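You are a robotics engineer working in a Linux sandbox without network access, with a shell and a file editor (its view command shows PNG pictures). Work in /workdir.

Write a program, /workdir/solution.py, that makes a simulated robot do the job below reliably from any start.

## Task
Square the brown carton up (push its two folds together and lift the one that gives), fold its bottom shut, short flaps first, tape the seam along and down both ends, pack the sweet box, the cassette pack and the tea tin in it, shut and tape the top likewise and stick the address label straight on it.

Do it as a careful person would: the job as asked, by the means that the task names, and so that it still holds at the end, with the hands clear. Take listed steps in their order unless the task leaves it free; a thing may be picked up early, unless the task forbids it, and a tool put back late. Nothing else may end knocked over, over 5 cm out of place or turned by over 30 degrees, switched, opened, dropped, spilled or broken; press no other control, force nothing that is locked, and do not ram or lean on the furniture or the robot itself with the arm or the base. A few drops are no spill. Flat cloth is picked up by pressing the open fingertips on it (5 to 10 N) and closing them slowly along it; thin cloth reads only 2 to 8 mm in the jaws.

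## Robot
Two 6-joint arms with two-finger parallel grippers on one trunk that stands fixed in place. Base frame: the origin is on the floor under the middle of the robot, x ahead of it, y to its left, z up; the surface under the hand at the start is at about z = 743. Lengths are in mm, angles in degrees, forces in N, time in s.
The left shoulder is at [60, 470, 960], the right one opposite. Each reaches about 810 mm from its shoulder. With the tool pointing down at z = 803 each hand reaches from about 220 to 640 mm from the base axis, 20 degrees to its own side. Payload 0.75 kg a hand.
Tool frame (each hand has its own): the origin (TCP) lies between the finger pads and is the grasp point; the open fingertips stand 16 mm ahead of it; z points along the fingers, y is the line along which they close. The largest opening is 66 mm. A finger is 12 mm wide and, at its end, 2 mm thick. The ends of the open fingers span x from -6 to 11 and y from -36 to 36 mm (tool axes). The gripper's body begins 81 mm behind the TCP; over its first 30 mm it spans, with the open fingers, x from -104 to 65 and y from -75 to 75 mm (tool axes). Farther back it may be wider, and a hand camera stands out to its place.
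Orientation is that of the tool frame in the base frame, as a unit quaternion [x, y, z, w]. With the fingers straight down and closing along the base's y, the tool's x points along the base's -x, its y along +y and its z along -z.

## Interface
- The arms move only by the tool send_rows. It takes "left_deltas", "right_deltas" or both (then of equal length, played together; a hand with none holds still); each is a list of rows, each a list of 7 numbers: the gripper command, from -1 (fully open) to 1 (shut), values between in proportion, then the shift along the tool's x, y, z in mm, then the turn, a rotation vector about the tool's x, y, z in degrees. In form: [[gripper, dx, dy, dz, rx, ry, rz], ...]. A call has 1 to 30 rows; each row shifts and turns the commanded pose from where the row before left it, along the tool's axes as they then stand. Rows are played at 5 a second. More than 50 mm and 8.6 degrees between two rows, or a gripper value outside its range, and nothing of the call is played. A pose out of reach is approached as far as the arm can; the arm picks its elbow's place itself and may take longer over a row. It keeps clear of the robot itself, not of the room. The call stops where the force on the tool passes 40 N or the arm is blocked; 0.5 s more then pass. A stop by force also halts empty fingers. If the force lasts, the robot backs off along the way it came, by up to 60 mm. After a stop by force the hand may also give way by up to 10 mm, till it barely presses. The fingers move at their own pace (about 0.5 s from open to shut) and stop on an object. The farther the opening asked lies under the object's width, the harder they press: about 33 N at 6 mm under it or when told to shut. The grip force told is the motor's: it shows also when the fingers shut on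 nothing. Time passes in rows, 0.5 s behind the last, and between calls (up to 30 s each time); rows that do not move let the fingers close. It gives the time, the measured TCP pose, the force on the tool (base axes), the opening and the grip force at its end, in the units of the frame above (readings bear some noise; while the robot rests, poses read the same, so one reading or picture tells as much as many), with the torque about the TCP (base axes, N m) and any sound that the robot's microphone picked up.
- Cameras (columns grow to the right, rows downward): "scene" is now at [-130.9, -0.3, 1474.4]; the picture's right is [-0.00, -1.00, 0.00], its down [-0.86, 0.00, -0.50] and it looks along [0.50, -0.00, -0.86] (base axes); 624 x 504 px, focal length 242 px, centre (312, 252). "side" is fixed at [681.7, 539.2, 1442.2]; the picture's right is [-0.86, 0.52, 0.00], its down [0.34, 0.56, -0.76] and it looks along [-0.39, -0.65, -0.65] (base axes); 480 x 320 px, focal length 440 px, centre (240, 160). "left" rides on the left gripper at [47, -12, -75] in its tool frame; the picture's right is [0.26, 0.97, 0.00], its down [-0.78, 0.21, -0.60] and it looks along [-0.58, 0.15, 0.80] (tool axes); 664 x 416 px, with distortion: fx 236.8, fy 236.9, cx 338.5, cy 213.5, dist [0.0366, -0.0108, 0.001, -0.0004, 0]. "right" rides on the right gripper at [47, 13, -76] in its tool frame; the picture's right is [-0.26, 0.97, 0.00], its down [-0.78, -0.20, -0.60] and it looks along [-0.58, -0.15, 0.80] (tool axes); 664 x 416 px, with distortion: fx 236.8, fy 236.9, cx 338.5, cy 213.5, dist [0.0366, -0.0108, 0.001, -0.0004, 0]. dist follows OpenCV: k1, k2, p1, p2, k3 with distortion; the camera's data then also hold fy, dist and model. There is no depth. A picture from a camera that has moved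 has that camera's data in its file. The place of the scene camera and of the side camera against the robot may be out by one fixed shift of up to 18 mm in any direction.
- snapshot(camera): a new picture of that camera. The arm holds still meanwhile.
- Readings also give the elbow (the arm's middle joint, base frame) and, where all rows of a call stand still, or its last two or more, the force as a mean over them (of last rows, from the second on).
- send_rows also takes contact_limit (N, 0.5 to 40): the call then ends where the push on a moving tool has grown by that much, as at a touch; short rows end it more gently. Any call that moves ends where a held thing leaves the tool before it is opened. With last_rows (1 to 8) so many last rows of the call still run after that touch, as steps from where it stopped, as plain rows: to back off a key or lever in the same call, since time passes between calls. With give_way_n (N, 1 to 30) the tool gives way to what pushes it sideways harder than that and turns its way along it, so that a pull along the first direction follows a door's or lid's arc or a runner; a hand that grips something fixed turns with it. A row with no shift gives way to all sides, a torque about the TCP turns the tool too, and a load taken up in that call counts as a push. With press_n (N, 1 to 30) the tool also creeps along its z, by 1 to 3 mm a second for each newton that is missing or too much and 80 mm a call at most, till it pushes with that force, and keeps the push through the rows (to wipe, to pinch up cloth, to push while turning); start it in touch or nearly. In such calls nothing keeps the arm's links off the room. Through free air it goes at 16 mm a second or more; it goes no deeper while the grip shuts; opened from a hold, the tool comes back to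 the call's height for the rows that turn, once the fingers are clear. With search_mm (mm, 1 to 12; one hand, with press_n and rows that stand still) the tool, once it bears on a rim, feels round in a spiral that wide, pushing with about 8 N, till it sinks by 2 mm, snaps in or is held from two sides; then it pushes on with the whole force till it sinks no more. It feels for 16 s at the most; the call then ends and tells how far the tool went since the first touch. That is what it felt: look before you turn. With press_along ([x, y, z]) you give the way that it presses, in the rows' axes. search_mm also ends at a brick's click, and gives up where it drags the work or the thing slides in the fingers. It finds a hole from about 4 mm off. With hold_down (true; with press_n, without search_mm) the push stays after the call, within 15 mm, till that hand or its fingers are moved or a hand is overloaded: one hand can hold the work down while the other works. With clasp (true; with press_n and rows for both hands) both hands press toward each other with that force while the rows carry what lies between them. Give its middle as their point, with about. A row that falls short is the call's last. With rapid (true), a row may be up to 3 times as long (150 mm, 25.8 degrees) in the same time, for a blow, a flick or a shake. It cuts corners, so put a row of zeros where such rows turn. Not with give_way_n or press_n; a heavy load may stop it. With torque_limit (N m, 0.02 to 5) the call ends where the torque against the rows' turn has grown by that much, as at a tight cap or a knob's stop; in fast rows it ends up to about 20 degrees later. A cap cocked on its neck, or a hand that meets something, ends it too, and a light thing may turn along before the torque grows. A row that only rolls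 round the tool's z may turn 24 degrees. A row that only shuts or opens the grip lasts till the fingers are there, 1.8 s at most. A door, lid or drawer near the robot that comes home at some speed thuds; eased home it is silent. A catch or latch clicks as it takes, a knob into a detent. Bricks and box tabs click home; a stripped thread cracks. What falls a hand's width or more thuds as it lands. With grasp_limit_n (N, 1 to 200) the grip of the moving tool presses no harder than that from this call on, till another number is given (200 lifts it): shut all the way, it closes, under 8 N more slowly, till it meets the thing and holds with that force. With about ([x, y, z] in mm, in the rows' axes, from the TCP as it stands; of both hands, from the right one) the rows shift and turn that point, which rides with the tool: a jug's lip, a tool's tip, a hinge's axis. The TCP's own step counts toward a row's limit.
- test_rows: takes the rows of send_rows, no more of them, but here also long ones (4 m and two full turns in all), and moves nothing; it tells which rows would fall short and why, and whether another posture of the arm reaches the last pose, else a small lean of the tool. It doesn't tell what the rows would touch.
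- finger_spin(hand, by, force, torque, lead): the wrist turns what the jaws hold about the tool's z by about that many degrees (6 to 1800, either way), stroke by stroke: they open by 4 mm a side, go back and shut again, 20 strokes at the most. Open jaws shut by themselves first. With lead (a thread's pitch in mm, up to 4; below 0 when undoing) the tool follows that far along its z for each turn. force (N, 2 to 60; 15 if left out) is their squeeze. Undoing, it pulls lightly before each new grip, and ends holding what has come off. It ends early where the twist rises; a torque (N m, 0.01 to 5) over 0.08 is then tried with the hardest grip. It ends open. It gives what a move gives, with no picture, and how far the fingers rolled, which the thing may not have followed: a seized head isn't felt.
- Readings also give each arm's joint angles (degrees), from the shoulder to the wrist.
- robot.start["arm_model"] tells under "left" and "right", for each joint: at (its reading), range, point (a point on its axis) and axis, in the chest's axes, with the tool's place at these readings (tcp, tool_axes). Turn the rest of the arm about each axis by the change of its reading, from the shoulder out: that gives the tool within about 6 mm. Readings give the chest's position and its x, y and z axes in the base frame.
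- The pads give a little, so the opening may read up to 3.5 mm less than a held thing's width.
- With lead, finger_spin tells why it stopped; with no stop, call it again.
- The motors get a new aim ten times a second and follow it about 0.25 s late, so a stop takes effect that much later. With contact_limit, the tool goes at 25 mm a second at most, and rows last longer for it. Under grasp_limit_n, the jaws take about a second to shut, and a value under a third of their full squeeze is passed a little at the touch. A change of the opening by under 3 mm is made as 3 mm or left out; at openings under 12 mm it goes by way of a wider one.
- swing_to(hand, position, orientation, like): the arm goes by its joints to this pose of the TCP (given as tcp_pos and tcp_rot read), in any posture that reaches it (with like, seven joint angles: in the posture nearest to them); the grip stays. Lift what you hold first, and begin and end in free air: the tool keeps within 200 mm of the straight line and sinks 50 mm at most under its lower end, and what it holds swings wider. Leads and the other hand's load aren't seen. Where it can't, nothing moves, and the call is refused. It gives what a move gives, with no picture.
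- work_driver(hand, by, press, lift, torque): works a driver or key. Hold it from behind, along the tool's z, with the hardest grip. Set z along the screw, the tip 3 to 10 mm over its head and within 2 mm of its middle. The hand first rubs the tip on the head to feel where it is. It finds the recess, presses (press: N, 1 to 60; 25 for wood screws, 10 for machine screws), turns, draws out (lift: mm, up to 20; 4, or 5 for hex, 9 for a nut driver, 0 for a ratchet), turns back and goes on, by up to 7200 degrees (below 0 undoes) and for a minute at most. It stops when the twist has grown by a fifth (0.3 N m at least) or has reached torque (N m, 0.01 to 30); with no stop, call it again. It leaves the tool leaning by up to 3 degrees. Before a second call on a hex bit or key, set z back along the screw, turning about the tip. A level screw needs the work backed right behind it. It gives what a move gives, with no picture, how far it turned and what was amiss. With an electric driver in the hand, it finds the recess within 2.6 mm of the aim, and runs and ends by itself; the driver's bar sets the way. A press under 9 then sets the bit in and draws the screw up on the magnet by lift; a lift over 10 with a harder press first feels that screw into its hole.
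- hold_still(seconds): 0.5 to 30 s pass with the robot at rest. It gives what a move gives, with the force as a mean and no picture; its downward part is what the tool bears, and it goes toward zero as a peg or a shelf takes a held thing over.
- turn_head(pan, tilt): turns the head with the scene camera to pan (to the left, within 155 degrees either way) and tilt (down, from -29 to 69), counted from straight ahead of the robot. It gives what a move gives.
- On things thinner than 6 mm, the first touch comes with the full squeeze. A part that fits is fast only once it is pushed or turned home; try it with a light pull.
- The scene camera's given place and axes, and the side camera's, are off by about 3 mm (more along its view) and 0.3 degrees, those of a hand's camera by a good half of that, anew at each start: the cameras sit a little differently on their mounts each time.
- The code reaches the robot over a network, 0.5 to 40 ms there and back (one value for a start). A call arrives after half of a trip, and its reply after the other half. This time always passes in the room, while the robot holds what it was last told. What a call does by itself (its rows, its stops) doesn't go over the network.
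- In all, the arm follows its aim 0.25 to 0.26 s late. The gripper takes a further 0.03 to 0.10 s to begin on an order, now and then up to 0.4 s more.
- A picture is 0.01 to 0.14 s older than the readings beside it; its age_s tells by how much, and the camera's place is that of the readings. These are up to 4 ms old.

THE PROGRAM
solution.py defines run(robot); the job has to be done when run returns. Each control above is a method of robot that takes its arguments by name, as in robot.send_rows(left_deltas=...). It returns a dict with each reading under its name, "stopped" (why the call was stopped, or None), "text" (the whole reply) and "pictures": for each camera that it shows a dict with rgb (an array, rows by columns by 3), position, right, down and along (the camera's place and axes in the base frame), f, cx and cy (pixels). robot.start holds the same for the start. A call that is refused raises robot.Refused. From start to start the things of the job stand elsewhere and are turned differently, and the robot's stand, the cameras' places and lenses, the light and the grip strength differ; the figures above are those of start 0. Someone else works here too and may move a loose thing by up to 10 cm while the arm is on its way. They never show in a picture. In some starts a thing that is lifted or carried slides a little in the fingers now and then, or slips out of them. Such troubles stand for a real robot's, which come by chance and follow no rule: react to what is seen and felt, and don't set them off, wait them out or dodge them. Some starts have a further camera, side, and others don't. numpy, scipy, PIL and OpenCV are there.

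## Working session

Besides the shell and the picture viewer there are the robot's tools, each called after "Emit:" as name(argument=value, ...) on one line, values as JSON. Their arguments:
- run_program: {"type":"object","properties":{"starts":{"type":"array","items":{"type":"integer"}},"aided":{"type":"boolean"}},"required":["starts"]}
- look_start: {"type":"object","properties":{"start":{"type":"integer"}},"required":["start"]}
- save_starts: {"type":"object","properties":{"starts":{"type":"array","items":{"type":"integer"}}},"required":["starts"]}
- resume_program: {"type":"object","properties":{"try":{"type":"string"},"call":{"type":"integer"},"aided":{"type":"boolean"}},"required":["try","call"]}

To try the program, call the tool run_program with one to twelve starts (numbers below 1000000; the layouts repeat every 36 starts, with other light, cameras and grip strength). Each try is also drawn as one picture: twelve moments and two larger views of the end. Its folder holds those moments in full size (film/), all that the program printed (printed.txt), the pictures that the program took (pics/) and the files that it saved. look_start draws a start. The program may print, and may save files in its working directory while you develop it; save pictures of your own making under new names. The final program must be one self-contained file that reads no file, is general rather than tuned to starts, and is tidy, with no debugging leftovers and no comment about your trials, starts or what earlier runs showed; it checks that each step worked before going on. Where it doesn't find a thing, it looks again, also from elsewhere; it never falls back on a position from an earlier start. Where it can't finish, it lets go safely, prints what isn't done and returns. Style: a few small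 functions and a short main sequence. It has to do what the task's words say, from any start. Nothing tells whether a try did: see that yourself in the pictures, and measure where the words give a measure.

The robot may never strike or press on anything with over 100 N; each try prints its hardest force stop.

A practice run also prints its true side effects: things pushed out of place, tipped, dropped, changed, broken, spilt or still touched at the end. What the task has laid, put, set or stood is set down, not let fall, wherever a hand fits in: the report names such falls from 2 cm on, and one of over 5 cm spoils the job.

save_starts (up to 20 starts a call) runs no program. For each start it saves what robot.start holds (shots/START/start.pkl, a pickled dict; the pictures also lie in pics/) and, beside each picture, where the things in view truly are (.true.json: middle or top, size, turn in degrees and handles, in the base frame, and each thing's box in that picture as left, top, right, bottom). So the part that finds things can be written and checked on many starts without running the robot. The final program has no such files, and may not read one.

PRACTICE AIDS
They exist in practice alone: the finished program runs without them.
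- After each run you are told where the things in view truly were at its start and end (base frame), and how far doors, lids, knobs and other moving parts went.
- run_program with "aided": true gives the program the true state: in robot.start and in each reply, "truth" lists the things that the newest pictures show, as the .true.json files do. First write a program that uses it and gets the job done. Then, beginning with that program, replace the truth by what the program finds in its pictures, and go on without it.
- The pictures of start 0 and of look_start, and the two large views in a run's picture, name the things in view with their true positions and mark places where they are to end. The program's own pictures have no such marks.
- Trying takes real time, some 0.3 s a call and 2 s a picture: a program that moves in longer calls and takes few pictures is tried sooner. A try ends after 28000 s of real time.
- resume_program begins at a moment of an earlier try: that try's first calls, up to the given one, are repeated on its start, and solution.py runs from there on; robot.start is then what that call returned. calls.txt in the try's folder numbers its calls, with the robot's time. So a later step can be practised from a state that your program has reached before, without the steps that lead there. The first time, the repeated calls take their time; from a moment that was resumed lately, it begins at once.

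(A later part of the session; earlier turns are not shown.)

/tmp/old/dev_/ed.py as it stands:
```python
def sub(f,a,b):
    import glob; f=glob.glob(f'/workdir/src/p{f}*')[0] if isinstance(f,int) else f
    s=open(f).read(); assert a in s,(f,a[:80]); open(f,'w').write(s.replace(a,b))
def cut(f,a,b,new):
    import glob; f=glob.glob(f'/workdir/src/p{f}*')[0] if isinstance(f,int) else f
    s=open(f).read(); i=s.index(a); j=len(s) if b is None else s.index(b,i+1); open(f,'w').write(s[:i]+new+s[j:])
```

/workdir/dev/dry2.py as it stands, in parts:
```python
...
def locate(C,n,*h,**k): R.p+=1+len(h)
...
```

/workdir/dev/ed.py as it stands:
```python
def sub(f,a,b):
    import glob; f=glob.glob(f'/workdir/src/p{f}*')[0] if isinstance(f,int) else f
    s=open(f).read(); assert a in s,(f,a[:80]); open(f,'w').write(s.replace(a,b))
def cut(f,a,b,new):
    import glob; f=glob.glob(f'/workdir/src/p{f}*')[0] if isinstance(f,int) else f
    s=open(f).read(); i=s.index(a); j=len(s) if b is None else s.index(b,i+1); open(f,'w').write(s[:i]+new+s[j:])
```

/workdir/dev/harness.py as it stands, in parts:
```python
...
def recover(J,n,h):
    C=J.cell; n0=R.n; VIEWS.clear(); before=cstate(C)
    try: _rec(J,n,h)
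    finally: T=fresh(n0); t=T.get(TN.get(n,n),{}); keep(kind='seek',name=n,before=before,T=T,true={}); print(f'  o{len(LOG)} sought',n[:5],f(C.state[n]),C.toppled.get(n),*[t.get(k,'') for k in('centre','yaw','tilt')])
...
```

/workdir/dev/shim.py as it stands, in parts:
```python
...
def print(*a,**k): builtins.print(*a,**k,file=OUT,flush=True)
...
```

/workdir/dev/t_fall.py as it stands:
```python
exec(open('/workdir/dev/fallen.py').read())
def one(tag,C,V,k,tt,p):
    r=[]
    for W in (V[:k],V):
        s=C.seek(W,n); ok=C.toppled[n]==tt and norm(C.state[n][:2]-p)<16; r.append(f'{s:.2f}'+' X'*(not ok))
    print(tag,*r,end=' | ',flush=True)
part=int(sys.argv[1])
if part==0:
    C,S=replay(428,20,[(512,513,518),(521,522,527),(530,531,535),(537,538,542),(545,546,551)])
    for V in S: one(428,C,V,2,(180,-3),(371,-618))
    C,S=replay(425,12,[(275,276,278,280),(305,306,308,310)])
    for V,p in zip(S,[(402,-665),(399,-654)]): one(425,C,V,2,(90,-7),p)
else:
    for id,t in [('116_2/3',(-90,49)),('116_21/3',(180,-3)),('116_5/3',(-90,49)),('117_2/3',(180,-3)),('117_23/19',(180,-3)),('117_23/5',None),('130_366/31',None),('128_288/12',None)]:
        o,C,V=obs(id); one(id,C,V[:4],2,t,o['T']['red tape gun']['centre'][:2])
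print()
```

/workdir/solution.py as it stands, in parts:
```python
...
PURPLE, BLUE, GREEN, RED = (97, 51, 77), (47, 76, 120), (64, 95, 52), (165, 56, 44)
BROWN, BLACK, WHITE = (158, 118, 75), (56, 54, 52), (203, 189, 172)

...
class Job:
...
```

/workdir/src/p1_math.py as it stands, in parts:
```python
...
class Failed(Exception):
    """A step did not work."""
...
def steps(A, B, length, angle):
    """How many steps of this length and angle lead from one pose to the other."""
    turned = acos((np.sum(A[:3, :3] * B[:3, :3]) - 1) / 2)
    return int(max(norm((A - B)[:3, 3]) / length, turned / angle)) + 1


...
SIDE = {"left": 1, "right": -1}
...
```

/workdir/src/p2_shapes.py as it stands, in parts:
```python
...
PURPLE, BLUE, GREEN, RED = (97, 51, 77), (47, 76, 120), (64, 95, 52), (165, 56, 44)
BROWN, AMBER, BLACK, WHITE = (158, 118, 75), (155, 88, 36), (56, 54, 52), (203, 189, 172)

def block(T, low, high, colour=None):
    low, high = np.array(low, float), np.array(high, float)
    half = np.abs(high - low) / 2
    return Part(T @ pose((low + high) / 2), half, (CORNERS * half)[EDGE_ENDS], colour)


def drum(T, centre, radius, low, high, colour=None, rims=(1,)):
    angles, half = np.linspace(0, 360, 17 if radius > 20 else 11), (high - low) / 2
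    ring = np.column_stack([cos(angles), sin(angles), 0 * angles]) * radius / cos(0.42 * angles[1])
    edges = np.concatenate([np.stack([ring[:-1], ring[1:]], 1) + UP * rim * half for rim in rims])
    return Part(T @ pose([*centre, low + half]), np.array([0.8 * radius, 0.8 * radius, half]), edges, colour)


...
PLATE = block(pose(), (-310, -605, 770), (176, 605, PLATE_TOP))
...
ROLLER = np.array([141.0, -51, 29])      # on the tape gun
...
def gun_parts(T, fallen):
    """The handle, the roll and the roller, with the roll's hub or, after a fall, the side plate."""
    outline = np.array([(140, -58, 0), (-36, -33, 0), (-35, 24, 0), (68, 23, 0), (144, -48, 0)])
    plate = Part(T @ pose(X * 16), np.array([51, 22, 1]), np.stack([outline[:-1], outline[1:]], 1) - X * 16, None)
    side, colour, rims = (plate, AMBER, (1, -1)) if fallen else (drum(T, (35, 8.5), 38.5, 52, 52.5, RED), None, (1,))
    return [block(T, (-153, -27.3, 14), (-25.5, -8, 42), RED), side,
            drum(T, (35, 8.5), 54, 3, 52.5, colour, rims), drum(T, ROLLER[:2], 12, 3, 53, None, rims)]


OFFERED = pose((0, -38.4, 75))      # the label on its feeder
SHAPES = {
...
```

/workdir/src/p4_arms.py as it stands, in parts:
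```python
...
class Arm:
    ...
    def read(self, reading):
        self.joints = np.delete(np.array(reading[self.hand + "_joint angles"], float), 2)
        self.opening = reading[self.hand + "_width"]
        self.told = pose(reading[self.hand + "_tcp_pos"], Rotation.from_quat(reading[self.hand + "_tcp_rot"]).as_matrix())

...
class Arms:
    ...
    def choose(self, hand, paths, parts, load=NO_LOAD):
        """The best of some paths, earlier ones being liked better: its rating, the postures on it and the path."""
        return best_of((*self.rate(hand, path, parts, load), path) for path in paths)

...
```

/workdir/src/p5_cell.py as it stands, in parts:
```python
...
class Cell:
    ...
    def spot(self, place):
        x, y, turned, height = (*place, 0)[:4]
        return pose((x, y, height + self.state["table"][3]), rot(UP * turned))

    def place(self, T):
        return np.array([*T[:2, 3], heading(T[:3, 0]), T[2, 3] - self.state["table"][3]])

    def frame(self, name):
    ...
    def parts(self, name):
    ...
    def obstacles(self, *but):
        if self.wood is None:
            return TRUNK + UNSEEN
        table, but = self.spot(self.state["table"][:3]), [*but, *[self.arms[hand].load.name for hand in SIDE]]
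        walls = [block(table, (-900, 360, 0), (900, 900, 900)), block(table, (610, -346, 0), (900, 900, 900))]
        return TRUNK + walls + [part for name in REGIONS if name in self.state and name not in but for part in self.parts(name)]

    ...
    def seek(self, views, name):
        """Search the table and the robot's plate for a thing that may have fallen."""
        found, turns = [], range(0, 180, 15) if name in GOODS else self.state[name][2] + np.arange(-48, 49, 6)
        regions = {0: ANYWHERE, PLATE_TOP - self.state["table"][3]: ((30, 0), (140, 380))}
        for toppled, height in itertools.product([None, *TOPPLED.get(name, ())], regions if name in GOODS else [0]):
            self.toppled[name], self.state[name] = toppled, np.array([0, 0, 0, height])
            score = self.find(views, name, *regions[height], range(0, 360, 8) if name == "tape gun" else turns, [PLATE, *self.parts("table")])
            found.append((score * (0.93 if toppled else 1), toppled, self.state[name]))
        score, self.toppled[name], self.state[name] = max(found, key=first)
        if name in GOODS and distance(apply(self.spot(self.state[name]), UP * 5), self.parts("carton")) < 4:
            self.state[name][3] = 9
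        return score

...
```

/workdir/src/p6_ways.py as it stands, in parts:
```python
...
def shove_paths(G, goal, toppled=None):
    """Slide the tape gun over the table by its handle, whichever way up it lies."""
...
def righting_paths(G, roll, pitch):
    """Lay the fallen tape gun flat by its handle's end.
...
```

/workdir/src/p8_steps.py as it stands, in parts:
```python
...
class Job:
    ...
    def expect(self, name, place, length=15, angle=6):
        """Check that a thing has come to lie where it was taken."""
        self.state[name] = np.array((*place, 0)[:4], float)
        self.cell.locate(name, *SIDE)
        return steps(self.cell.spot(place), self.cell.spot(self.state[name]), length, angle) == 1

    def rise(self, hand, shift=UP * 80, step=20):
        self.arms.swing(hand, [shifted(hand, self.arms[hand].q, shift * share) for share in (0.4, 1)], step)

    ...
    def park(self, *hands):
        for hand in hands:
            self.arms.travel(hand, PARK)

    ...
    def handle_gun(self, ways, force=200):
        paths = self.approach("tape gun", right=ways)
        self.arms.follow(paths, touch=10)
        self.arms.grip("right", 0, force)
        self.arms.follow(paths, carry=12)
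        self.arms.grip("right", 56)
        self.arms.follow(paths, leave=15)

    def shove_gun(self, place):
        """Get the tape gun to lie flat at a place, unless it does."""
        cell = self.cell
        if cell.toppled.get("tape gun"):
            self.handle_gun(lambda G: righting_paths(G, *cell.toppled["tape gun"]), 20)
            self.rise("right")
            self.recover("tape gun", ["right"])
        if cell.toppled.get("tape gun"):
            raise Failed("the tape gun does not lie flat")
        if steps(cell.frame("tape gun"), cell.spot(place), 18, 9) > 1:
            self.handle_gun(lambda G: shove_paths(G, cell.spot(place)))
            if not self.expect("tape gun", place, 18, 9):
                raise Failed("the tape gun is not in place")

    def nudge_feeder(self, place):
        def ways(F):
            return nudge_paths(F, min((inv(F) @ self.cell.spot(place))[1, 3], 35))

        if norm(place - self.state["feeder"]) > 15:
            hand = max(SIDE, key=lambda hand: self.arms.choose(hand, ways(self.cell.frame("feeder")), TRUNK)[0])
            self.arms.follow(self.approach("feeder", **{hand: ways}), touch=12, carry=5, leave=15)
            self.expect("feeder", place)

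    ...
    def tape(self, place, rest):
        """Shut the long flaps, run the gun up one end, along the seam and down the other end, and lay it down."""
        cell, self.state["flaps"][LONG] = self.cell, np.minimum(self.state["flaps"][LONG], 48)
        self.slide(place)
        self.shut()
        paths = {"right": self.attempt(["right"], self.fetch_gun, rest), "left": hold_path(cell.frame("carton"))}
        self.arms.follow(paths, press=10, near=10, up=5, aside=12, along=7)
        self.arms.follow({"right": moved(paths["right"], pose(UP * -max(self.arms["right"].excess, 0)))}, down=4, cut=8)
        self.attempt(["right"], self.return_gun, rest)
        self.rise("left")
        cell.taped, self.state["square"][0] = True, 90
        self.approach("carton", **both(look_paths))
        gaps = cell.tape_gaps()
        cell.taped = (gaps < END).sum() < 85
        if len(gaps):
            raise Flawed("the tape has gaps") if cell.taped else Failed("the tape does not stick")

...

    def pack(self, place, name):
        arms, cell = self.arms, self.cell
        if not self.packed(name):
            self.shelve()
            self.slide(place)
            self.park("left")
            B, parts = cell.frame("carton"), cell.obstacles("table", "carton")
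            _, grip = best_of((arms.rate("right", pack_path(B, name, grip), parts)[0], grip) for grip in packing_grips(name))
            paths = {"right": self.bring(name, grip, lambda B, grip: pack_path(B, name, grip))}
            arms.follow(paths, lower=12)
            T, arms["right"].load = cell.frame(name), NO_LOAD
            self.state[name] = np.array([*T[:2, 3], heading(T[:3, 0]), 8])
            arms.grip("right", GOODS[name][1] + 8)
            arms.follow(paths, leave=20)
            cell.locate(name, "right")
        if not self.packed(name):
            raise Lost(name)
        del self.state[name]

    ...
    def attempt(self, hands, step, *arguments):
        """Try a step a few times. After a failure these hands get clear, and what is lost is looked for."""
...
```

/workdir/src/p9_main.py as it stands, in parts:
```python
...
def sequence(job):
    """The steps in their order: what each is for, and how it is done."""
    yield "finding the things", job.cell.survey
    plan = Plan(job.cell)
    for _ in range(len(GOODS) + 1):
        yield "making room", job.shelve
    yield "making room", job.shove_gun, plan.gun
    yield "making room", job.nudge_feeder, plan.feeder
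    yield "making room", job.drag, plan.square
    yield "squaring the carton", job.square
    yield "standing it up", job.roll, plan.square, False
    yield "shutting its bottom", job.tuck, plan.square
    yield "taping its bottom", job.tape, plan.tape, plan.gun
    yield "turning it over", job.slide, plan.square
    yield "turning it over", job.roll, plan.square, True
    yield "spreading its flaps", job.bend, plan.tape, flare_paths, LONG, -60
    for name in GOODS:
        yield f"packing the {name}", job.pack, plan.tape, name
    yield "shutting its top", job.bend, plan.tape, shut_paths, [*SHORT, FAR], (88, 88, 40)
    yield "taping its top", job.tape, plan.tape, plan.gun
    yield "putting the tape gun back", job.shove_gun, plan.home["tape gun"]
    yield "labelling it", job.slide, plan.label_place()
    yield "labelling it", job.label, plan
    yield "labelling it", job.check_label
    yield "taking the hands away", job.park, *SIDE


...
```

```bash
cd /workdir && cat > /tmp/e.py <<'E'
exec(open('/workdir/dev/ed.py').read())
sub(2,'BROWN, AMBER, BLACK, WHITE = (158, 118, 75), (155, 88, 36), (56, 54, 52), (203, 189, 172)','BROWN, BLACK, WHITE = (158, 118, 75), (56, 54, 52), (203, 189, 172)')
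cut(2,'    side, colour, rims','OFFERED =','''    side, rims = (plate, (1, -1)) if fallen else (drum(T, (35, 8.5), 38.5, 52, 52.5, RED), (1,))
    return [block(T, (-153, -27.3, 14), (-25.5, -8, 42), RED), side,
            drum(T, (35, 8.5), 54, 3, 52.5, rims=rims), drum(T, ROLLER[:2], 12, 3, 53, rims=rims)]


''')
sub(5,'''        for toppled, height in itertools.product([None,''','''        ground = [PLATE, block(self.spot(self.state["table"][:3]), (-584, -346, -25), (545, 330, 0))]
        for toppled, height in itertools.product([None,''')
sub(5,'''else turns, [PLATE, *self.parts("table")])''','''else turns, ground)''')
cut(8,'    def shove_gun','    def nudge_feeder','''    def right_gun(self, roomy):
        """Lay the fallen tape gun flat. Where the hand has no room for that, it is first drawn to a roomy place."""
        cell, toppled = self.cell, self.cell.toppled["tape gun"]
        if self.arms.choose("right", righting_paths(cell.frame("tape gun"), *toppled), cell.obstacles("table", "tape gun"))[0] < 0:
            self.handle_gun(lambda G: shove_paths(G, cell.spot(roomy), toppled), 20)
            self.expect("tape gun", roomy)
        self.handle_gun(lambda G: righting_paths(G, *toppled), 20)
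        self.rise("right")
        self.recover("tape gun", ["right"])
        if cell.toppled["tape gun"]:
            raise Failed("the tape gun does not lie flat")

    def shove_gun(self, place):
        """Get the tape gun to lie flat at a place, unless it does."""
        cell = self.cell
        if cell.toppled.get("tape gun"):
            self.right_gun(place[:3] + (30, 50, 0))
        if steps(cell.frame("tape gun"), cell.spot(place), 18, 9) > 1:
            self.handle_gun(lambda G: shove_paths(G, cell.spot(place)))
            if not self.expect("tape gun", place, 18, 9):
                raise Failed("the tape gun is not in place")

''')
sub(8,'''        self.attempt(["right"], self.return_gun, rest)
''','''        with contextlib.suppress(Failed):      # a gun that is out of place is seen to when it is next needed
            self.attempt(["right"], self.return_gun, rest)
''')
sub(8,'''    def pack(self, place, name):''','''    def stow_gun(self, home):
        self.park(*SIDE)
        self.cell.locate("tape gun", "right")
        self.shove_gun(home)

    def pack(self, place, name):''')
sub(9,'''    yield "putting the tape gun back", job.shove_gun, plan.home["tape gun"]
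''','')
sub(9,'''    yield "taking the hands away"''','''    yield "putting the tape gun back", job.stow_gun, plan.home["tape gun"]
    yield "taking the hands away"''')
E
python3 /tmp/e.py; export OMP_NUM_THREADS=1; timeout 280 python3 dev/t_fall.py 0; cat dall; cat dev/dry2.py | cut -c1-220 | head -70
```

```text
428 0.45 0.50 | 428 0.37 X 0.36 X | 428 0.32 0.38 | 428 0.33 0.40 | 428 0.34 X 0.36 X | 425 0.50 0.59 | 425 0.54 0.67 | 
#!/bin/bash
export OMP_NUM_THREADS=1; cd /workdir; (timeout 560 python3 dev/dry2.py $(seq 0 9) $(seq 11 17) > /tmp/a.txt 2>&1 &  timeout 560 python3 dev/dry2.py $(seq 18 35) > /tmp/b.txt 2>&1; wait); cat /tmp/a.txt /tmp/b.txt | tr -d "'" | cut -c1-190
# dry2.py layouts... : the whole job on a perfect fake robot
exec(open('/workdir/dev/sv.py').read())
import traceback,os
class Fake:
    Refused=KeyError
    def __init__(s,n): s.start=pickle.load(open(f'/workdir/shots/{n}/start.pkl','rb')); s.t=0; s.n=0; s.p=0
    def __getattr__(s,k):
        def g(**kw):
            r=dict(text='heard rip rip rip',stopped=None); s.n+=1; s.t+=.5+.2*max(len(kw.get(h+'_deltas',[])) for h in SIDE)
            for h in SIDE:
                for row in kw.get(h+'_deltas',[]): assert norm(row[1:4])<=50 and norm(row[4:])<=8.6,row
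                a=J.arms[h]; P=forward(h,a.meant); r.update({h+'_joint angles':np.insert(a.meant,2,0),h+'_width':a.width+12*bool(a.load.name),h+'_tcp_pos':P[:3,3],h+'_tcp_rot':Rotation.from_matrix(P[:3,:3]).as_quat()})
            return r
        return g
def survey(C):
    for h in SIDE: C.arms.travel(h,PARK,66)
    S=pickle.load(open(f'/workdir/dev/st/L{s}.pkl','rb')); S.pop('size',0); C.state.update(S); C.wood=BROWN
def feel(J,h):
    a=J.arms[h]; R.p+=2
    if a.load.name=='tape gun': a.load=load_of('tape gun',GUN_HELD)
    return a.load.grip
def locate(C,n,*h,**k): R.p+=1+len(h)
Cell.track_flaps=lambda *a:0; Cell.tucked_angle=lambda *a:90; Cell.tape_gaps=lambda C:np.zeros(0); Cell.score=lambda *a:[0]; Cell.track=lambda *a:1; Cell.survey=survey; Cell.locate=locate; Job.feel=feel; Job.mark=lambda 
def rolled(C,fl): C.lying,C.flipped,C.taped=False,fl[-1][1],False; return True
Cell.rolled=rolled
_P=Plan
def Plan(C):
    p=f'/tmp/plan{s}.pkl'
    if os.environ.get('FRESH') or not os.path.exists(p): P=_P(C); P.cell=None; pickle.dump(P.__dict__,open(p,'wb'))
    P=_P.__new__(_P); P.__dict__=pickle.load(open(p,'rb')); P.cell=C; notes.append(f(P.rating)+'F'*int(norm(P.feeder-P.home['feeder'])>9)); return P
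_r=Job.reach
def reach(J,h,paths,but,*above):
    paths=list(paths); k=J.arms.choose(h,paths,J.cell.obstacles('table',*but),J.arms[h].load)[0]
    if k<0: notes.append(f'{step.__name__}/{h[0]}:{k:.0f}')
    return _r(J,h,paths,but,*above)
Job.reach=reach
_lp=_P.label_place
def lp(P):
    p=_lp(P); d=p-P.cell.state['carton'][:3]
    if norm(d)>1: notes.append('lab'+f(d))
    return p
_P.label_place=lp
if os.environ.get('X'): exec(open(os.environ['X']).read())
for s in map(int,sys.argv[1:]):
    R=Fake(s); J=Job(R); t0=time.time(); notes=[]
    try:
        for i,(what,step,*a) in enumerate(sequence(J)): step(*a)
        print(s,'ok',*notes,round(time.time()-t0),flush=True)
    except Failed as e: print(s,'FAIL',i,step.__name__,e,*notes,[fr.name+str(fr.lineno) for fr in traceback.extract_tb(e.__traceback__) if 'p8' in fr.filename],flush=True)
```

```bash
cd /workdir && cp bak/src139/p5_cell.py src/p5_cell.py && diff -rq src bak/src139; time FRESH=1 ./dall | tr '\n' '|'
```

```text
Files src/p2_shapes.py and bak/src139/p2_shapes.py differ
Files src/p6_ways.py and bak/src139/p6_ways.py differ
Files src/p8_steps.py and bak/src139/p8_steps.py differ
Files src/p9_main.py and bak/src139/p9_main.py differ
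0 ok (5) lab(0 -25 0) 6|1 ok (7) lab(0 -50 0) 10|2 ok (7) 5|3 ok (3) lab(0 -50 0) 6|4 ok (4) lab(0 -50 0) 6|5 ok (6) 4|6 ok (4) 5|7 ok (7) 5|8 ok (5) lab(0 -25 0) 7|9 ok (3)F 11|11 ok (4) 5|12 ok (6) shelve/r:-1 lab(0 -50 0) 6|13 ok (6) 4|14 ok (4) 4|15 ok (5) lab(0 -25 0) 7|16 ok (6) lab(0 -25 0) 5|17 ok (6) 4|18 ok (4) 6|19 ok (7) 5|20 ok (6) 4|21 ok (-1)F 17|22 ok (3) lab(0 -50 0) 5|23 ok (6) shelve/r:-3 5|24 ok (6) 4|25 ok (2) 7|26 ok (7) lab(0 -25 0) 6|27 ok (7) lab(0 -50 0) 9|28 ok (7) 5|29 ok (5) 4|30 ok (7) 4|31 ok (7) lab(0 -25 0) 6|32 ok (7) 4|33 ok (7) 5|34 ok (6) lab(0 -25 0) 5|35 ok (6) 5|
real	1m47.510s
user	3m25.142s
sys	0m0.113s
```

```bash
cd /workdir && tail -14 runs/117_start23/solution.py > dev/x_drop.py && sed -i '1{/^def drop/!i def drop(job,rest,roll):
}' dev/x_drop.py && cat >> dev/x_drop.py <<'E'

_rg=Job.right_gun
def rg(self,roomy):
    cell,toppled=self.cell,self.cell.toppled["tape gun"]
    if not getattr(self,'did',None)==STAMP[0]:
        self.did=STAMP[0]
        self.handle_gun(lambda G: shove_paths(G, cell.spot(roomy), toppled), 20)
        self.expect("tape gun", roomy); print('shoved',f(self.state['tape gun'][:3]-roomy),R.T['red tape gun']['tilt'],end=' ')
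    _rg(self,roomy)
Job.right_gun=rg
E
head -3 dev/x_drop.py; ./mk TRUTH=0 MAXF=6 DOG=1500 X=dev/x_drop.py
```

```text
def drop(job,rest,roll):
    C,A=job.cell,job.arms
    job.attempt(SIDE,job.pick,'right','tape gun',GUN_GRIP)
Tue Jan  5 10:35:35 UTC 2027
```

Emit:
run_program(starts=[425,428,2,5,23,21], aided=true)

```text
start 425: the program ran to its end; ended at 756 s after 350 calls; force stops 1, the hardest at 40 N; side effects: none; picture: runs/141_start425/film.png
truly, at the start (base frame, mm): brown carton middle [367.0, -205.0, 751.0], turned -73.0 degrees; sweet box middle [563.0, -138.0, 767.0], turned 71.0 degrees; brown carton inside top [322.0, -219.0, 828.0], turned -73.0 degrees; cassette pack middle [342.0, 30.0, 784.0], turned -46.0 degrees; tea tin middle [425.0, 212.0, 784.0], turned -13.0 degrees; address label middle [559.0, 97.0, 824.0], turned -116.0 degrees; brown carton back wall middle [412.0, -348.0, 760.0], turned to 178.0 degrees (shut 90.0, open 0.0); brown carton back top flap middle [499.0, -321.0, 760.0], turned to 0.0 degrees (shut 90.0, open 0.0); brown carton back bottom flap middle [324.0, -375.0, 760.0], turned to 0.0 degrees (shut 90.0, open 0.0); brown carton left wall middle [357.0, -171.0, 757.0], turned to 2.0 degrees (shut 90.0, open 0.0); brown carton front top flap middle [455.0, -178.0, 751.0], turned to 0.0 degrees (shut 90.0, open 0.0); brown carton front bottom flap middle [280.0, -232.0, 751.0], turned to 0.0 degrees (shut 90.0, open 0.0); brown carton left top flap middle [441.0, -146.0, 757.0], turned to 0.0 degrees (shut 90.0, open 0.0); brown carton left bottom flap middle [274.0, -197.0, 757.0], turned to 0.0 degrees (shut 90.0, open 0.0); brown carton leaflet middle [733.0, -293.0, 882.0],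 turned -91.0 degrees; red tape gun middle [390.0, -611.0, 778.0], turned 3.0 degrees
truly, at the end (base frame, mm): brown carton middle [367.0, -204.0, 751.0], turned -72.0 degrees; sweet box middle [563.0, -138.0, 767.0], turned 71.0 degrees; brown carton inside top [322.0, -218.0, 828.0], turned -72.0 degrees; cassette pack middle [342.0, 30.0, 784.0], turned -46.0 degrees; tea tin middle [425.0, 212.0, 784.0], turned -13.0 degrees; address label middle [559.0, 97.0, 824.0], turned -116.0 degrees; red tape gun middle [391.0, -633.0, 778.0], turned 3.0 degrees; brown carton right bottom flap middle [339.0, -407.0, 754.0], turned to 0.0 degrees (shut 90.0, open 0.0); brown carton back bottom flap middle [325.0, -375.0, 760.0], turned to 0.1 degrees (shut 90.0, open 0.0); brown carton right wall middle [422.0, -381.0, 754.0], turned to 2.0 degrees (shut 90.0, open 0.0); brown carton back wall middle [412.0, -347.0, 760.0], turned to 178.0 degrees (shut 90.0, open 0.0); brown carton right top flap middle [506.0, -354.0, 754.0], turned to -0.1 degrees (shut 90.0, open 0.0); brown carton back top flap middle [499.0, -320.0, 760.0], turned to 0.5 degrees (shut 90.0, open 0.0); brown carton front bottom flap middle [280.0, -232.0, 751.0], turned to 0.1 degrees (shut 90.0, open 0.0)
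truly, parts that move: brown carton back wall turns from 90 (shut) to 0 (open) degrees: 178 at the start, 178 to 178 on the way, 178 at the end; brown carton back top flap turns from 90 (shut) to 0 (open) degrees: 0 at the start, 0 to 0.5 on the way, 0.5 at the end; brown carton back bottom flap turns from 90 (shut) to 0 (open) degrees: 0 at the start, 0 to 0.1 on the way, 0.1 at the end; brown carton left wall turns from 90 (shut) to 0 (open) degrees: 2 at the start, 2 to 2 on the way, 2 at the end; brown carton front top flap turns from 90 (shut) to 0 (open) degrees: 0 at the start, 0 to 0.1 on the way, 0.1 at the end; brown carton front bottom flap turns from 90 (shut) to 0 (open) degrees: 0 at the start, 0 to 0.1 on the way, 0.1 at the end; brown carton left top flap turns from 90 (shut) to 0 (open) degrees: 0 at the start, 0 to 0 on the way, 0 at the end; brown carton left bottom flap turns from 90 (shut) to 0 (open) degrees: 0 at the start, 0 to 0 on the way, 0 at the end

start 428: the program ran to its end; ended at 1071 s after 379 calls; force stops 0; side effects: none; picture: runs/141_start428/film.png
truly, at the start (base frame, mm): brown carton middle [457.0, -144.0, 748.0], turned -109.0 degrees; sweet box middle [356.0, 95.0, 764.0], turned -111.0 degrees; brown carton inside top [413.0, -128.0, 825.0], turned -109.0 degrees; cassette pack middle [410.0, 289.0, 781.0], turned 103.0 degrees; tea tin middle [483.0, 170.0, 781.0], turned 24.0 degrees; address label middle [602.0, 117.0, 821.0], turned -90.0 degrees; brown carton front bottom flap middle [371.0, -113.0, 748.0], turned to 0.0 degrees (shut 90.0, open 0.0); brown carton left bottom flap middle [386.0, -81.0, 755.0], turned to 0.0 degrees (shut 90.0, open 0.0); brown carton back bottom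 flap middle [321.0, -255.0, 757.0], turned to 0.0 degrees (shut 90.0, open 0.0); brown carton left wall middle [469.0, -110.0, 755.0], turned to 2.0 degrees (shut 90.0, open 0.0); brown carton back wall middle [407.0, -285.0, 757.0], turned to 178.0 degrees (shut 90.0, open 0.0); brown carton left top flap middle [551.0, -140.0, 755.0], turned to 0.0 degrees (shut 90.0, open 0.0); brown carton front top flap middle [543.0, -174.0, 748.0], turned to 0.0 degrees (shut 90.0, open 0.0); brown carton back top flap middle [493.0, -315.0, 757.0], turned to 0.0 degrees (shut 90.0, open 0.0); label feeder middle [640.0, 117.0, 784.0], turned -90.0 degrees; brown carton leaflet middle [714.0, -207.0, 879.0], turned -99.0 degrees
truly, at the end (base frame, mm): brown carton middle [493.0, -111.0, 751.0], turned -106.0 degrees; sweet box middle [356.0, 95.0, 764.0], turned -111.0 degrees; brown carton inside top [448.0, -100.0, 827.0], turned -106.0 degrees; cassette pack middle [410.0, 289.0, 781.0], turned 103.0 degrees; tea tin middle [483.0, 170.0, 781.0], turned 24.0 degrees; address label middle [602.0, 117.0, 821.0], turned -90.0 degrees; brown carton front bottom flap middle [405.0, -87.0, 751.0], turned to 0.7 degrees (shut 90.0, open 0.0); brown carton left bottom flap middle [419.0, -54.0, 758.0], turned to -0.6 degrees (shut 90.0, open 0.0); brown carton back bottom flap middle [365.0, -231.0, 756.0], turned to 0.5 degrees (shut 90.0, open 0.0); label feeder middle [640.0, 117.0, 784.0], turned -90.0 degrees; brown carton left wall middle [503.0, -78.0, 758.0], turned to 2.0 degrees (shut 90.0, open 0.0); red tape gun middle [234.0, -359.0, 774.0], turned 79.0 degrees; brown carton back wall middle [453.0, -256.0, 756.0], turned to 178.0 degrees (shut 90.0, open 0.0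); brown carton left top flap middle [587.0, -101.0, 759.0], turned to -1.1 degrees (shut 90.0, open 0.0); brown carton front top flap middle [581.0, -136.0, 751.0], turned to 1.2 degrees (shut 90.0, open 0.0); brown carton back top flap middle [541.0, -280.0, 756.0], turned to 0.0 degrees (shut 90.0, open 0.0)
truly, parts that move: brown carton front bottom flap turns from 90 (shut) to 0 (open) degrees: 0 at the start, 0 to 0.7 on the way, 0.7 at the end; brown carton left bottom flap turns from 90 (shut) to 0 (open) degrees: 0 at the start, -0.6 to 0 on the way, -0.6 at the end; brown carton back bottom flap turns from 90 (shut) to 0 (open) degrees: 0 at the start, 0 to 0.5 on the way, 0.5 at the end; brown carton left wall turns from 90 (shut) to 0 (open) degrees: 2 at the start, 2 to 2 on the way, 2 at the end; brown carton back wall turns from 90 (shut) to 0 (open) degrees: 178 at the start, 178 to 178 on the way, 178 at the end; brown carton left top flap turns from 90 (shut) to 0 (open) degrees: 0 at the start, -1.1 to 0 on the way, -1.1 at the end; brown carton front top flap turns from 90 (shut) to 0 (open) degrees: 0 at the start, 0 to 1.2 on the way, 1.2 at the end; brown carton back top flap turns from 90 (shut) to 0 (open) degrees: 0 at the start, 0 to 0.5 on the way, 0 at the end

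start 2: the program ran to its end; ended at 684 s after 288 calls; force stops 0; side effects: none; picture: runs/141_start2/film.png
truly, at the start (base frame, mm): brown carton middle [364.0, -140.0, 750.0], turned -97.0 degrees; sweet box middle [420.0, 98.0, 766.0], turned -176.0 degrees; brown carton inside top [317.0, -134.0, 827.0], turned -97.0 degrees; cassette pack middle [440.0, 243.0, 783.0], turned 135.0 degrees; tea tin middle [568.0, 80.0, 783.0], turned 169.0 degrees; address label middle [572.0, 196.0, 823.0], turned -77.0 degrees; brown carton left wall middle [368.0, -105.0, 757.0], turned to 2.0 degrees (shut 90.0, open 0.0); brown carton left bottom flap middle [282.0, -94.0, 757.0], turned to 0.0 degrees (shut 90.0, open 0.0); brown carton front bottom flap middle [273.0, -128.0, 750.0], turned to 0.0 degrees (shut 90.0, open 0.0); brown carton left top flap middle [455.0, -116.0, 757.0], turned to 0.0 degrees (shut 90.0, open 0.0); brown carton front top flap middle [454.0, -151.0, 750.0], turned to 0.0 degrees (shut 90.0, open 0.0); brown carton back wall middle [345.0, -288.0, 759.0], turned to 178.0 degrees (shut 90.0, open 0.0); brown carton back bottom flap middle [254.0, -277.0, 759.0], turned to 0.0 degrees (shut 90.0, open 0.0); brown carton back top flap middle [435.0, -300.0, 759.0], turned to 0.0 degrees (shut 90.0, open 0.0); label feeder middle [609.0, 204.0, 786.0], turned -77.0 degrees; brown carton leaflet middle [739.0, -161.0, 881.0], turned -107.0 degrees
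truly, at the end (base frame, mm): sweet box middle [420.0, 98.0, 766.0], turned -176.0 degrees; cassette pack middle [440.0, 243.0, 783.0], turned 135.0 degrees; tea tin middle [568.0, 80.0, 783.0], turned 169.0 degrees; address label middle [572.0, 196.0, 823.0], turned -77.0 degrees; red tape gun middle [435.0, -507.0, 777.0], turned 25.0 degrees; brown carton right top flap middle [423.0, -334.0, 753.0], turned to -0.1 degrees (shut 90.0, open 0.0); brown carton right wall middle [336.0, -321.0, 753.0], turned to 2.0 degrees (shut 90.0, open 0.0); brown carton back top flap middle [432.0, -300.0, 759.0], turned to 0.5 degrees (shut 90.0, open 0.0); brown carton back wall middle [342.0, -286.0, 759.0], turned to 178.0 degrees (shut 90.0, open 0.0); brown carton back bottom flap middle [251.0, -272.0, 759.0], turned to -0.1 degrees (shut 90.0, open 0.0); brown carton left top flap middle [456.0, -117.0, 756.0], turned to 0.3 degrees (shut 90.0, open 0.0); brown carton front bottom flap middle [274.0, -124.0, 750.0], turned to -0.0 degrees (shut 90.0, open 0.0); brown carton left wall middle [370.0, -104.0, 757.0], turned to 2.0 degrees (shut 90.0, open 0.0)
truly, parts that move: brown carton left wall turns from 90 (shut) to 0 (open) degrees: 2 at the start, 2 to 2 on the way, 2 at the end; brown carton left bottom flap turns from 90 (shut) to 0 (open) degrees: 0 at the start, 0 to 0.2 on the way, 0.2 at the end; brown carton front bottom flap turns from 90 (shut) to 0 (open) degrees: 0 at the start, 0 to 0 on the way, -0 at the end; brown carton left top flap turns from 90 (shut) to 0 (open) degrees: 0 at the start, 0 to 0.3 on the way, 0.3 at the end; brown carton front top flap turns from 90 (shut) to 0 (open) degrees: 0 at the start, 0 to 0.1 on the way, 0.1 at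 the end; brown carton back wall turns from 90 (shut) to 0 (open) degrees: 178 at the start, 178 to 178 on the way, 178 at the end; brown carton back bottom flap turns from 90 (shut) to 0 (open) degrees: 0 at the start, -0.2 to 0 on the way, -0.1 at the end; brown carton back top flap turns from 90 (shut) to 0 (open) degrees: 0 at the start, 0 to 0.5 on the way, 0.5 at the end

start 5: the program ran to its end; ended at 633 s after 271 calls; force stops 0; side effects: none; picture: runs/141_start5/film.png
truly, at the start (base frame, mm): brown carton middle [451.0, -71.0, 735.0], turned -57.0 degrees; sweet box middle [362.0, 150.0, 751.0], turned -19.0 degrees; brown carton inside top [411.0, -97.0, 812.0], turned -57.0 degrees; cassette pack middle [386.0, 256.0, 768.0], turned -171.0 degrees; tea tin middle [499.0, 345.0, 768.0], turned 88.0 degrees; address label middle [578.0, 166.0, 808.0], turned -72.0 degrees; brown carton left bottom flap middle [359.0, -89.0, 741.0], turned to 0.0 degrees (shut 90.0, open 0.0); brown carton front bottom flap middle [374.0, -121.0, 735.0], turned to 0.0 degrees (shut 90.0, open 0.0); brown carton left wall middle [432.0, -41.0, 741.0], turned to 2.0 degrees (shut 90.0, open 0.0); brown carton back bottom flap middle [456.0, -246.0, 744.0], turned to 0.0 degrees (shut 90.0, open 0.0); brown carton left top flap middle [505.0, 6.0, 741.0], turned to 0.0 degrees (shut 90.0, open 0.0); brown carton back wall middle [533.0, -196.0, 744.0], turned to 178.0 degrees (shut 90.0, open 0.0); brown carton front top flap middle [527.0, -21.0, 735.0], turned to 0.0 degrees (shut 90.0, open 0.0); brown carton back top flap middle [609.0, -146.0, 744.0], turned to 0.0 degrees (shut 90.0, open 0.0); label feeder middle [614.0, 178.0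, 771.0], turned -72.0 degrees; red tape gun middle [495.0, -461.0, 762.0], turned 36.0 degrees
truly, at the end (base frame, mm): brown carton middle [448.0, -55.0, 735.0], turned -56.0 degrees; sweet box middle [362.0, 150.0, 751.0], turned -19.0 degrees; brown carton inside top [409.0, -81.0, 812.0], turned -56.0 degrees; cassette pack middle [386.0, 256.0, 768.0], turned -171.0 degrees; tea tin middle [499.0, 345.0, 768.0], turned 88.0 degrees; address label middle [578.0, 166.0, 808.0], turned -72.0 degrees; red tape gun middle [498.0, -460.0, 762.0], turned 35.0 degrees; brown carton back bottom flap middle [456.0, -230.0, 744.0], turned to 0.4 degrees (shut 90.0, open 0.0); brown carton back wall middle [532.0, -179.0, 744.0], turned to 178.0 degrees (shut 90.0, open 0.0); brown carton right top flap middle [624.0, -159.0, 738.0], turned to 0.1 degrees (shut 90.0, open 0.0); brown carton back top flap middle [607.0, -127.0, 744.0], turned to 0.1 degrees (shut 90.0, open 0.0); brown carton front bottom flap middle [372.0, -106.0, 735.0], turned to 0.0 degrees (shut 90.0, open 0.0)
truly, parts that move: brown carton left bottom flap turns from 90 (shut) to 0 (open) degrees: 0 at the start, 0 to 0.1 on the way, 0.1 at the end; brown carton front bottom flap turns from 90 (shut) to 0 (open) degrees: 0 at the start, 0 to 0.1 on the way, 0 at the end; brown carton left wall turns from 90 (shut) to 0 (open) degrees: 2 at the start, 2 to 2 on the way, 2 at the end; brown carton back bottom flap turns from 90 (shut) to 0 (open) degrees: 0 at the start, 0 to 0.5 on the way, 0.4 at the end; brown carton left top flap turns from 90 (shut) to 0 (open) degrees: 0 at the start, 0 to 0.1 on the way, 0.1 at the end; brown carton back wall turns from 90 (shut) to 0 (open) degrees: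 178 at the start, 178 to 178 on the way, 178 at the end; brown carton front top flap turns from 90 (shut) to 0 (open) degrees: 0 at the start, 0 to 0 on the way, 0 at the end; brown carton back top flap turns from 90 (shut) to 0 (open) degrees: 0 at the start, 0 to 0.1 on the way, 0.1 at the end

start 23: the program ran to its end; ended at 650 s after 274 calls; force stops 0; side effects: none; picture: runs/141_start23/film.png
truly, at the start (base frame, mm): brown carton middle [501.0, -79.0, 734.0], turned -85.0 degrees; sweet box middle [364.0, 54.0, 750.0], turned 10.0 degrees; brown carton inside top [454.0, -83.0, 811.0], turned -85.0 degrees; cassette pack middle [284.0, 200.0, 767.0], turned 62.0 degrees; tea tin middle [443.0, 190.0, 767.0], turned 88.0 degrees; address label middle [532.0, 133.0, 807.0], turned -82.0 degrees; brown carton front bottom flap middle [410.0, -87.0, 734.0], turned to 0.0 degrees (shut 90.0, open 0.0); brown carton left bottom flap middle [411.0, -51.0, 741.0], turned to 0.0 degrees (shut 90.0, open 0.0); brown carton back bottom flap middle [422.0, -236.0, 743.0], turned to 0.0 degrees (shut 90.0, open 0.0); label feeder middle [570.0, 138.0, 770.0], turned -82.0 degrees; brown carton left wall middle [498.0, -44.0, 741.0], turned to 2.0 degrees (shut 90.0, open 0.0); brown carton back wall middle [513.0, -228.0, 743.0], turned to 178.0 degrees (shut 90.0, open 0.0); brown carton left top flap middle [585.0, -37.0, 741.0], turned to 0.0 degrees (shut 90.0, open 0.0); brown carton front top flap middle [592.0, -71.0, 734.0], turned to 0.0 degrees (shut 90.0, open 0.0); brown carton back top flap middle [604.0, -221.0, 743.0], turned to 0.0 degrees (shut 90.0, open 0.0)
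truly, at the end (base frame, mm): brown carton middle [499.0, -70.0, 734.0], turned -88.0 degrees; sweet box middle [364.0, 54.0, 750.0], turned 10.0 degrees; brown carton inside top [451.0, -72.0, 811.0], turned -88.0 degrees; cassette pack middle [284.0, 200.0, 767.0], turned 62.0 degrees; tea tin middle [443.0, 190.0, 767.0], turned 88.0 degrees; address label middle [532.0, 133.0, 807.0], turned -82.0 degrees; red tape gun middle [509.0, -509.0, 761.0], turned 18.0 degrees; brown carton right bottom flap middle [418.0, -258.0, 737.0], turned to -0.0 degrees (shut 90.0, open 0.0); brown carton right wall middle [505.0, -255.0, 737.0], turned to 2.0 degrees (shut 90.0, open 0.0); brown carton right top flap middle [593.0, -252.0, 737.0], turned to -0.0 degrees (shut 90.0, open 0.0); brown carton back bottom flap middle [413.0, -223.0, 743.0], turned to 0.0 degrees (shut 90.0, open 0.0); brown carton back wall middle [504.0, -220.0, 743.0], turned to 178.0 degrees (shut 90.0, open 0.0); brown carton back top flap middle [595.0, -217.0, 743.0], turned to 0.4 degrees (shut 90.0, open 0.0)
truly, parts that move: brown carton front bottom flap turns from 90 (shut) to 0 (open) degrees: 0 at the start, 0 to 0 on the way, 0 at the end; brown carton left bottom flap turns from 90 (shut) to 0 (open) degrees: 0 at the start, 0 to 0 on the way, 0 at the end; brown carton back bottom flap turns from 90 (shut) to 0 (open) degrees: 0 at the start, 0 to 0 on the way, 0 at the end; brown carton left wall turns from 90 (shut) to 0 (open) degrees: 2 at the start, 2 to 2 on the way, 2 at the end; brown carton back wall turns from 90 (shut) to 0 (open) degrees: 178 at the start, 178 to 178 on the way, 178 at the end; brown carton left top flap turns from 90 (shut) to 0 (open) degrees: 0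 at the start, 0 to 0 on the way, 0 at the end; brown carton front top flap turns from 90 (shut) to 0 (open) degrees: 0 at the start, 0 to 0 on the way, 0 at the end; brown carton back top flap turns from 90 (shut) to 0 (open) degrees: 0 at the start, 0 to 0.4 on the way, 0.4 at the end

start 21: the program ran to its end; ended at 242 s after 104 calls; force stops 0; side effects: none; picture: runs/141_start21/film.png
truly, at the start (base frame, mm): brown carton middle [586.0, -251.0, 733.0], turned -83.0 degrees; sweet box middle [389.0, -47.0, 749.0], turned 100.0 degrees; brown carton inside top [540.0, -257.0, 810.0], turned -83.0 degrees; cassette pack middle [341.0, 137.0, 766.0], turned -122.0 degrees; tea tin middle [634.0, 230.0, 766.0], turned 72.0 degrees; address label middle [480.0, 30.0, 806.0], turned -83.0 degrees; label feeder middle [517.0, 35.0, 769.0], turned -83.0 degrees; brown carton left bottom flap middle [495.0, -227.0, 739.0], turned to 0.0 degrees (shut 90.0, open 0.0); brown carton front bottom flap middle [496.0, -262.0, 733.0], turned to 0.0 degrees (shut 90.0, open 0.0); brown carton back bottom flap middle [513.0, -411.0, 742.0], turned to 0.0 degrees (shut 90.0, open 0.0); brown carton left wall middle [582.0, -217.0, 739.0], turned to 2.0 degrees (shut 90.0, open 0.0); brown carton back wall middle [604.0, -400.0, 742.0], turned to 178.0 degrees (shut 90.0, open 0.0)
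truly, at the end (base frame, mm): brown carton middle [586.0, -249.0, 737.0], turned -83.0 degrees; sweet box middle [389.0, -47.0, 749.0], turned 100.0 degrees; brown carton inside top [540.0, -258.0, 813.0], turned -83.0 degrees; cassette pack middle [341.0, 137.0, 766.0], turned -122.0 degrees; tea tin middle [634.0, 230.0, 766.0], turned 72.0 degrees; address label middle [480.0, 30.0, 806.0], turned -83.0 degrees; red tape gun middle [643.0, -617.0, 783.0], turned -101.0 degrees; brown carton right bottom flap middle [522.0, -444.0, 733.0], turned to 0.0 degrees (shut 90.0, open 0.0); brown carton right wall middle [608.0, -433.0, 733.0], turned to 2.0 degrees (shut 90.0, open 0.0); brown carton back bottom flap middle [514.0, -410.0, 741.0], turned to 0.1 degrees (shut 90.0, open 0.0); brown carton back wall middle [604.0, -398.0, 741.0], turned to 178.0 degrees (shut 90.0, open 0.0); brown carton back top flap middle [695.0, -387.0, 741.0], turned to 0.0 degrees (shut 90.0, open 0.0)
truly, parts that move: brown carton left bottom flap turns from 90 (shut) to 0 (open) degrees: 0 at the start, 0 to 0.1 on the way, 0.1 at the end; brown carton front bottom flap turns from 90 (shut) to 0 (open) degrees: 0 at the start, 0 to 0 on the way, -0 at the end; brown carton back bottom flap turns from 90 (shut) to 0 (open) degrees: 0 at the start, 0 to 0.1 on the way, 0.1 at the end; brown carton left wall turns from 90 (shut) to 0 (open) degrees: 2 at the start, 2 to 2 on the way, 2 at the end; brown carton back wall turns from 90 (shut) to 0 (open) degrees: 178 at the start, 178 to 178 on the way, 178 at the end; brown carton left top flap turns from 90 (shut) to 0 (open) degrees: 0 at the start, 0 to 0.1 on the way, 0.1 at the end; brown carton front top flap turns from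 90 (shut) to 0 (open) degrees: 0 at the start, 0 to 0 on the way, -0 at the end; brown carton back top flap turns from 90 (shut) to 0 (open) degrees: 0 at the start, 0 to 0 on the way, 0 at the end
```

```bash
cd /workdir && cp bak/final139.py solution.py; W=5000 ./o2 141 | sed -E 's/\[seek [0-9.]+ [^]]*\] (\[seek [0-9.]+) [^]]*\]/\1]/g; s/sought tape//g; s/\.0\b//g; s/\[o[0-9]+ tape moved [0-9]+\]//g' | cut -c1-1500
```

```text
== 141_start2
0:survey@1 tape(-4 -4 0) plan 7 2:drop@53 [seek 0.68] o4  (459 -478 58 0) (180, -3) [463, -470, 776] 61 176 3:shove_gun@78 shoved (0 0 0) 176 [seek 0.88] o8  (456 -428 58 0) None [457, -425, 783] 59 6 4:drop@122 [seek 0.73] o13  (466 -577 18 0) (180, -3) [471, -567, 776] 18 176 5:shove_gun@150 o14 tape (468 -562 17) err (-14 -5 -1 0) shoved (5 -1 -1) 176 [seek 0.80] o18  (464 -430 54 0) None [466, -427, 782] 56 7 6:drop@197 o22 held tape slid (6 0 -6) err (3 -2 -9) [seek 0.67] o23  (451 -293 64 0) (-90, 49) [450, -290, 847] 65 89 7:shove_gun@225 o25 tape (368 -500 25) err (95 39 0 0) the tape gun is not where it should be FAILED the tape gun is not where it should be shove_gun rg expect [seek 0.77] o26  (368 -503 25 0) (-90, -22) [368, -500, 798] 25 90 [seek 0.98] o28  (436 -503 55 0) None [440, -499, 778] 55 1 cpu 195 t 684.1 
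== 141_start5
0:survey@1 plan 6 2:drop@51 [seek 0.86] o4  (483 -461 57 0) (-90, 49) [484, -459, 820] 56 90 3:shove_gun@80 shoved (14 2 7) 90 [seek 1.04] o8  (493 -494 17 0) None [491, -495, 762] 17 0 4:drop@124 [seek 0.71] o13  (403 -447 57 0) (180, -3) [404, -444, 760] 59 176 5:shove_gun@152 shoved (2 0 1) 176 [seek 1.05] o17  (528 -371 38 0) None [527, -373, 763] 38 1 6:drop@196 [209 refused ] [seek 0.86] o22  (443 -530 354 0) (-90, -22) [442, -531, 782] -5 90 7:shove_gun@226 shoved (-2 3 0) 90 [seek 1.09] o26  (560 -470 7 0) None [560, -471, 762] 7 0 cpu 167 t 632.6 
== 141_start21
0:survey@1 plan -1 2:drop@53 [69 right hand out of reach, approached as far as the arm can: row 1 (row 1: the arm can't take that pos] FAILED right hand out of reach, approached as far as the arm can drop grip play o4 tape (643 -617 -101) err (-52 14 129 0) the tape gun is not where it should be FAILED the tape gun is not where it should be pick approach locate [seek 0.76] o5  (641 -617 256 0) (-90, -22) [643, -617, 783] -101 90 KeyError('tape gun') [('pick', 1622), ('approach', 1583), ('<lambda>', 1622), ('pick_paths', 1373)] cpu 64 t 241.7 
== 141_start23
0:survey@1 plan 6 2:drop@51 [seek 0.74] o4  (525 -499 -1 0) (180, -3) [526, -497, 760] -3 176 3:shove_gun@82 shoved (3 9 -6) 176 [seek 1.06] o8  (540 -410 42 0) None [538, -412, 762] 43 1 4:drop@126 [seek 0.69] o13  (510 -453 40 0) (-90, 49) [512, -445, 819] 42 90 5:shove_gun@155 shoved (2 9 6) 90 [seek 1.09] o17  (535 -548 27 0) None [533, -550, 761] 27 0 6:drop@196 [209 refused ] [seek 0.84] o22  (520 -475 43 0) (180, -3) [521, -472, 760] 43 176 7:shove_gun@225 shoved (-4 2 -3) 176 [seek 1.00] o26  (547 -418 17 0) None [544, -420, 761] 17 0 cpu 168 t 650 
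== 141_start425
0:survey@1 plan 5 2:drop@65 [seek 0.69] o6  (413 -708 305 0) (-90, 49) [410, -704, 836] -58 90 3:shove_gun@89 shoved (12 -3 1) 90 [seek 1.03] o10  (351 -641 339 0) None [353, -639, 778] -22 0 4:drop@130 [seek 0.70] o15  (451 -352 71 0) (-90, 49) [452, -356, 847] 70 89 5:shove_gun@158 o17 tape (330 -587 0) err (88 0 3 0) the tape gun is not where it should be FAILED the tape gun is not where it should be shove_gun rg expect [seek 0.62] o18  (331 -589 6 0) (-90, -22) [330, -587, 803] 0 90 o19 tape (330 -587 0) err (-18 -4 1 0) !! 198  5 (right hand):  at 40 N (the re [-0.7, -1.2, -2.5] [1.9, -0.1, 4.5] FAILED  5 (right hand):  shove_gun rg right_gun o23 tape (326 -587 0) err (-25 -4 -1 0) FAILED the right hand does not get at the tape gun shove_gun rg right_gun  o27 tape (426 -571 2) err (-8 14 20 0) o28 tape (426 -571 2) err (-8 14 20 0) [seek 1.13] o29  (449 -585 23 0) None [451, -584, 778] 23 0 6:drop@271 [seek 0.64] o34  (413 -592 31 0) (180, -3) [416, -587, 777] 30 175 7:shove_gun@299 shoved (3 -2 -3) 176 [seek 1.13] o39  (419 -549 33 0) None [422, -548, 778] 33 0 cpu 200 t 755.9 
== 141_start428
0:survey@1 cass(-2 4 1) tape(7 1 0) plan 7 2:drop@53 [seek 0.78] o4  (455 -566 343 0) (-90, 49) [453, -569, 833] -21 90 3:shove_gun@82 shoved (2 1 -3) 90 [seek 1.06] o8  (388 -551 342 0) None [383, -551, 775] -18 0 4:drop@123 [seek 0.78] o13  (470 -506 342 0) (180, -3) [469, -507, 774] -18 176 5:shove_gun@152 shoved (5 2 -1) 176 [seek 0.86] o17  (462 -457 34 0) None [456, -458, 779] 38 4 6:drop@196 [213 thud, thud] [seek 0.18] [seek 0.33] [seek 0.32] [seek 0.17 (-90, -22)] o22  (425 -548 12 0) None [234, -359, 774] 79 175 FAILED the tape gun is not to be found drop recover recover o23 tape (234 -359 79) err (191 -189 -67 0) the tape gun is not where it should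 be FAILED the tape gun is not where it should be pick approach locate [seek 0.18] [seek 0.31] [seek 0.18] o24  (425 -548 12 0) None [234, -359, 774] 79 175 FAILED the tape gun is not to be found drop attempt recover o25 tape (234 -359 79) err (191 -189 -67 0) the tape gun is not where it should be FAILED the tape gun is not where it should be pick approach locate [seek 0.19] [seek 0.32] [seek 0.18] o26  (425 -548 12 0) None [234, -359, 774] 79 175 FAILED the tape gun is not to be found drop attempt recover o27 tape (234 -359 79) err (191 -189 -67 0) the tape gun is not where it should be FAILED the tape gun is not where it should be pick approach locate [seek 0.18] [seek 0.32] [seek 0.18] o28  (425 -548 12 0) None [234, -359, 774] 79 175 FAILED the tape gun is not to be found drop attempt recover KeyError('too many failu
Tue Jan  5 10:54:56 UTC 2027
```

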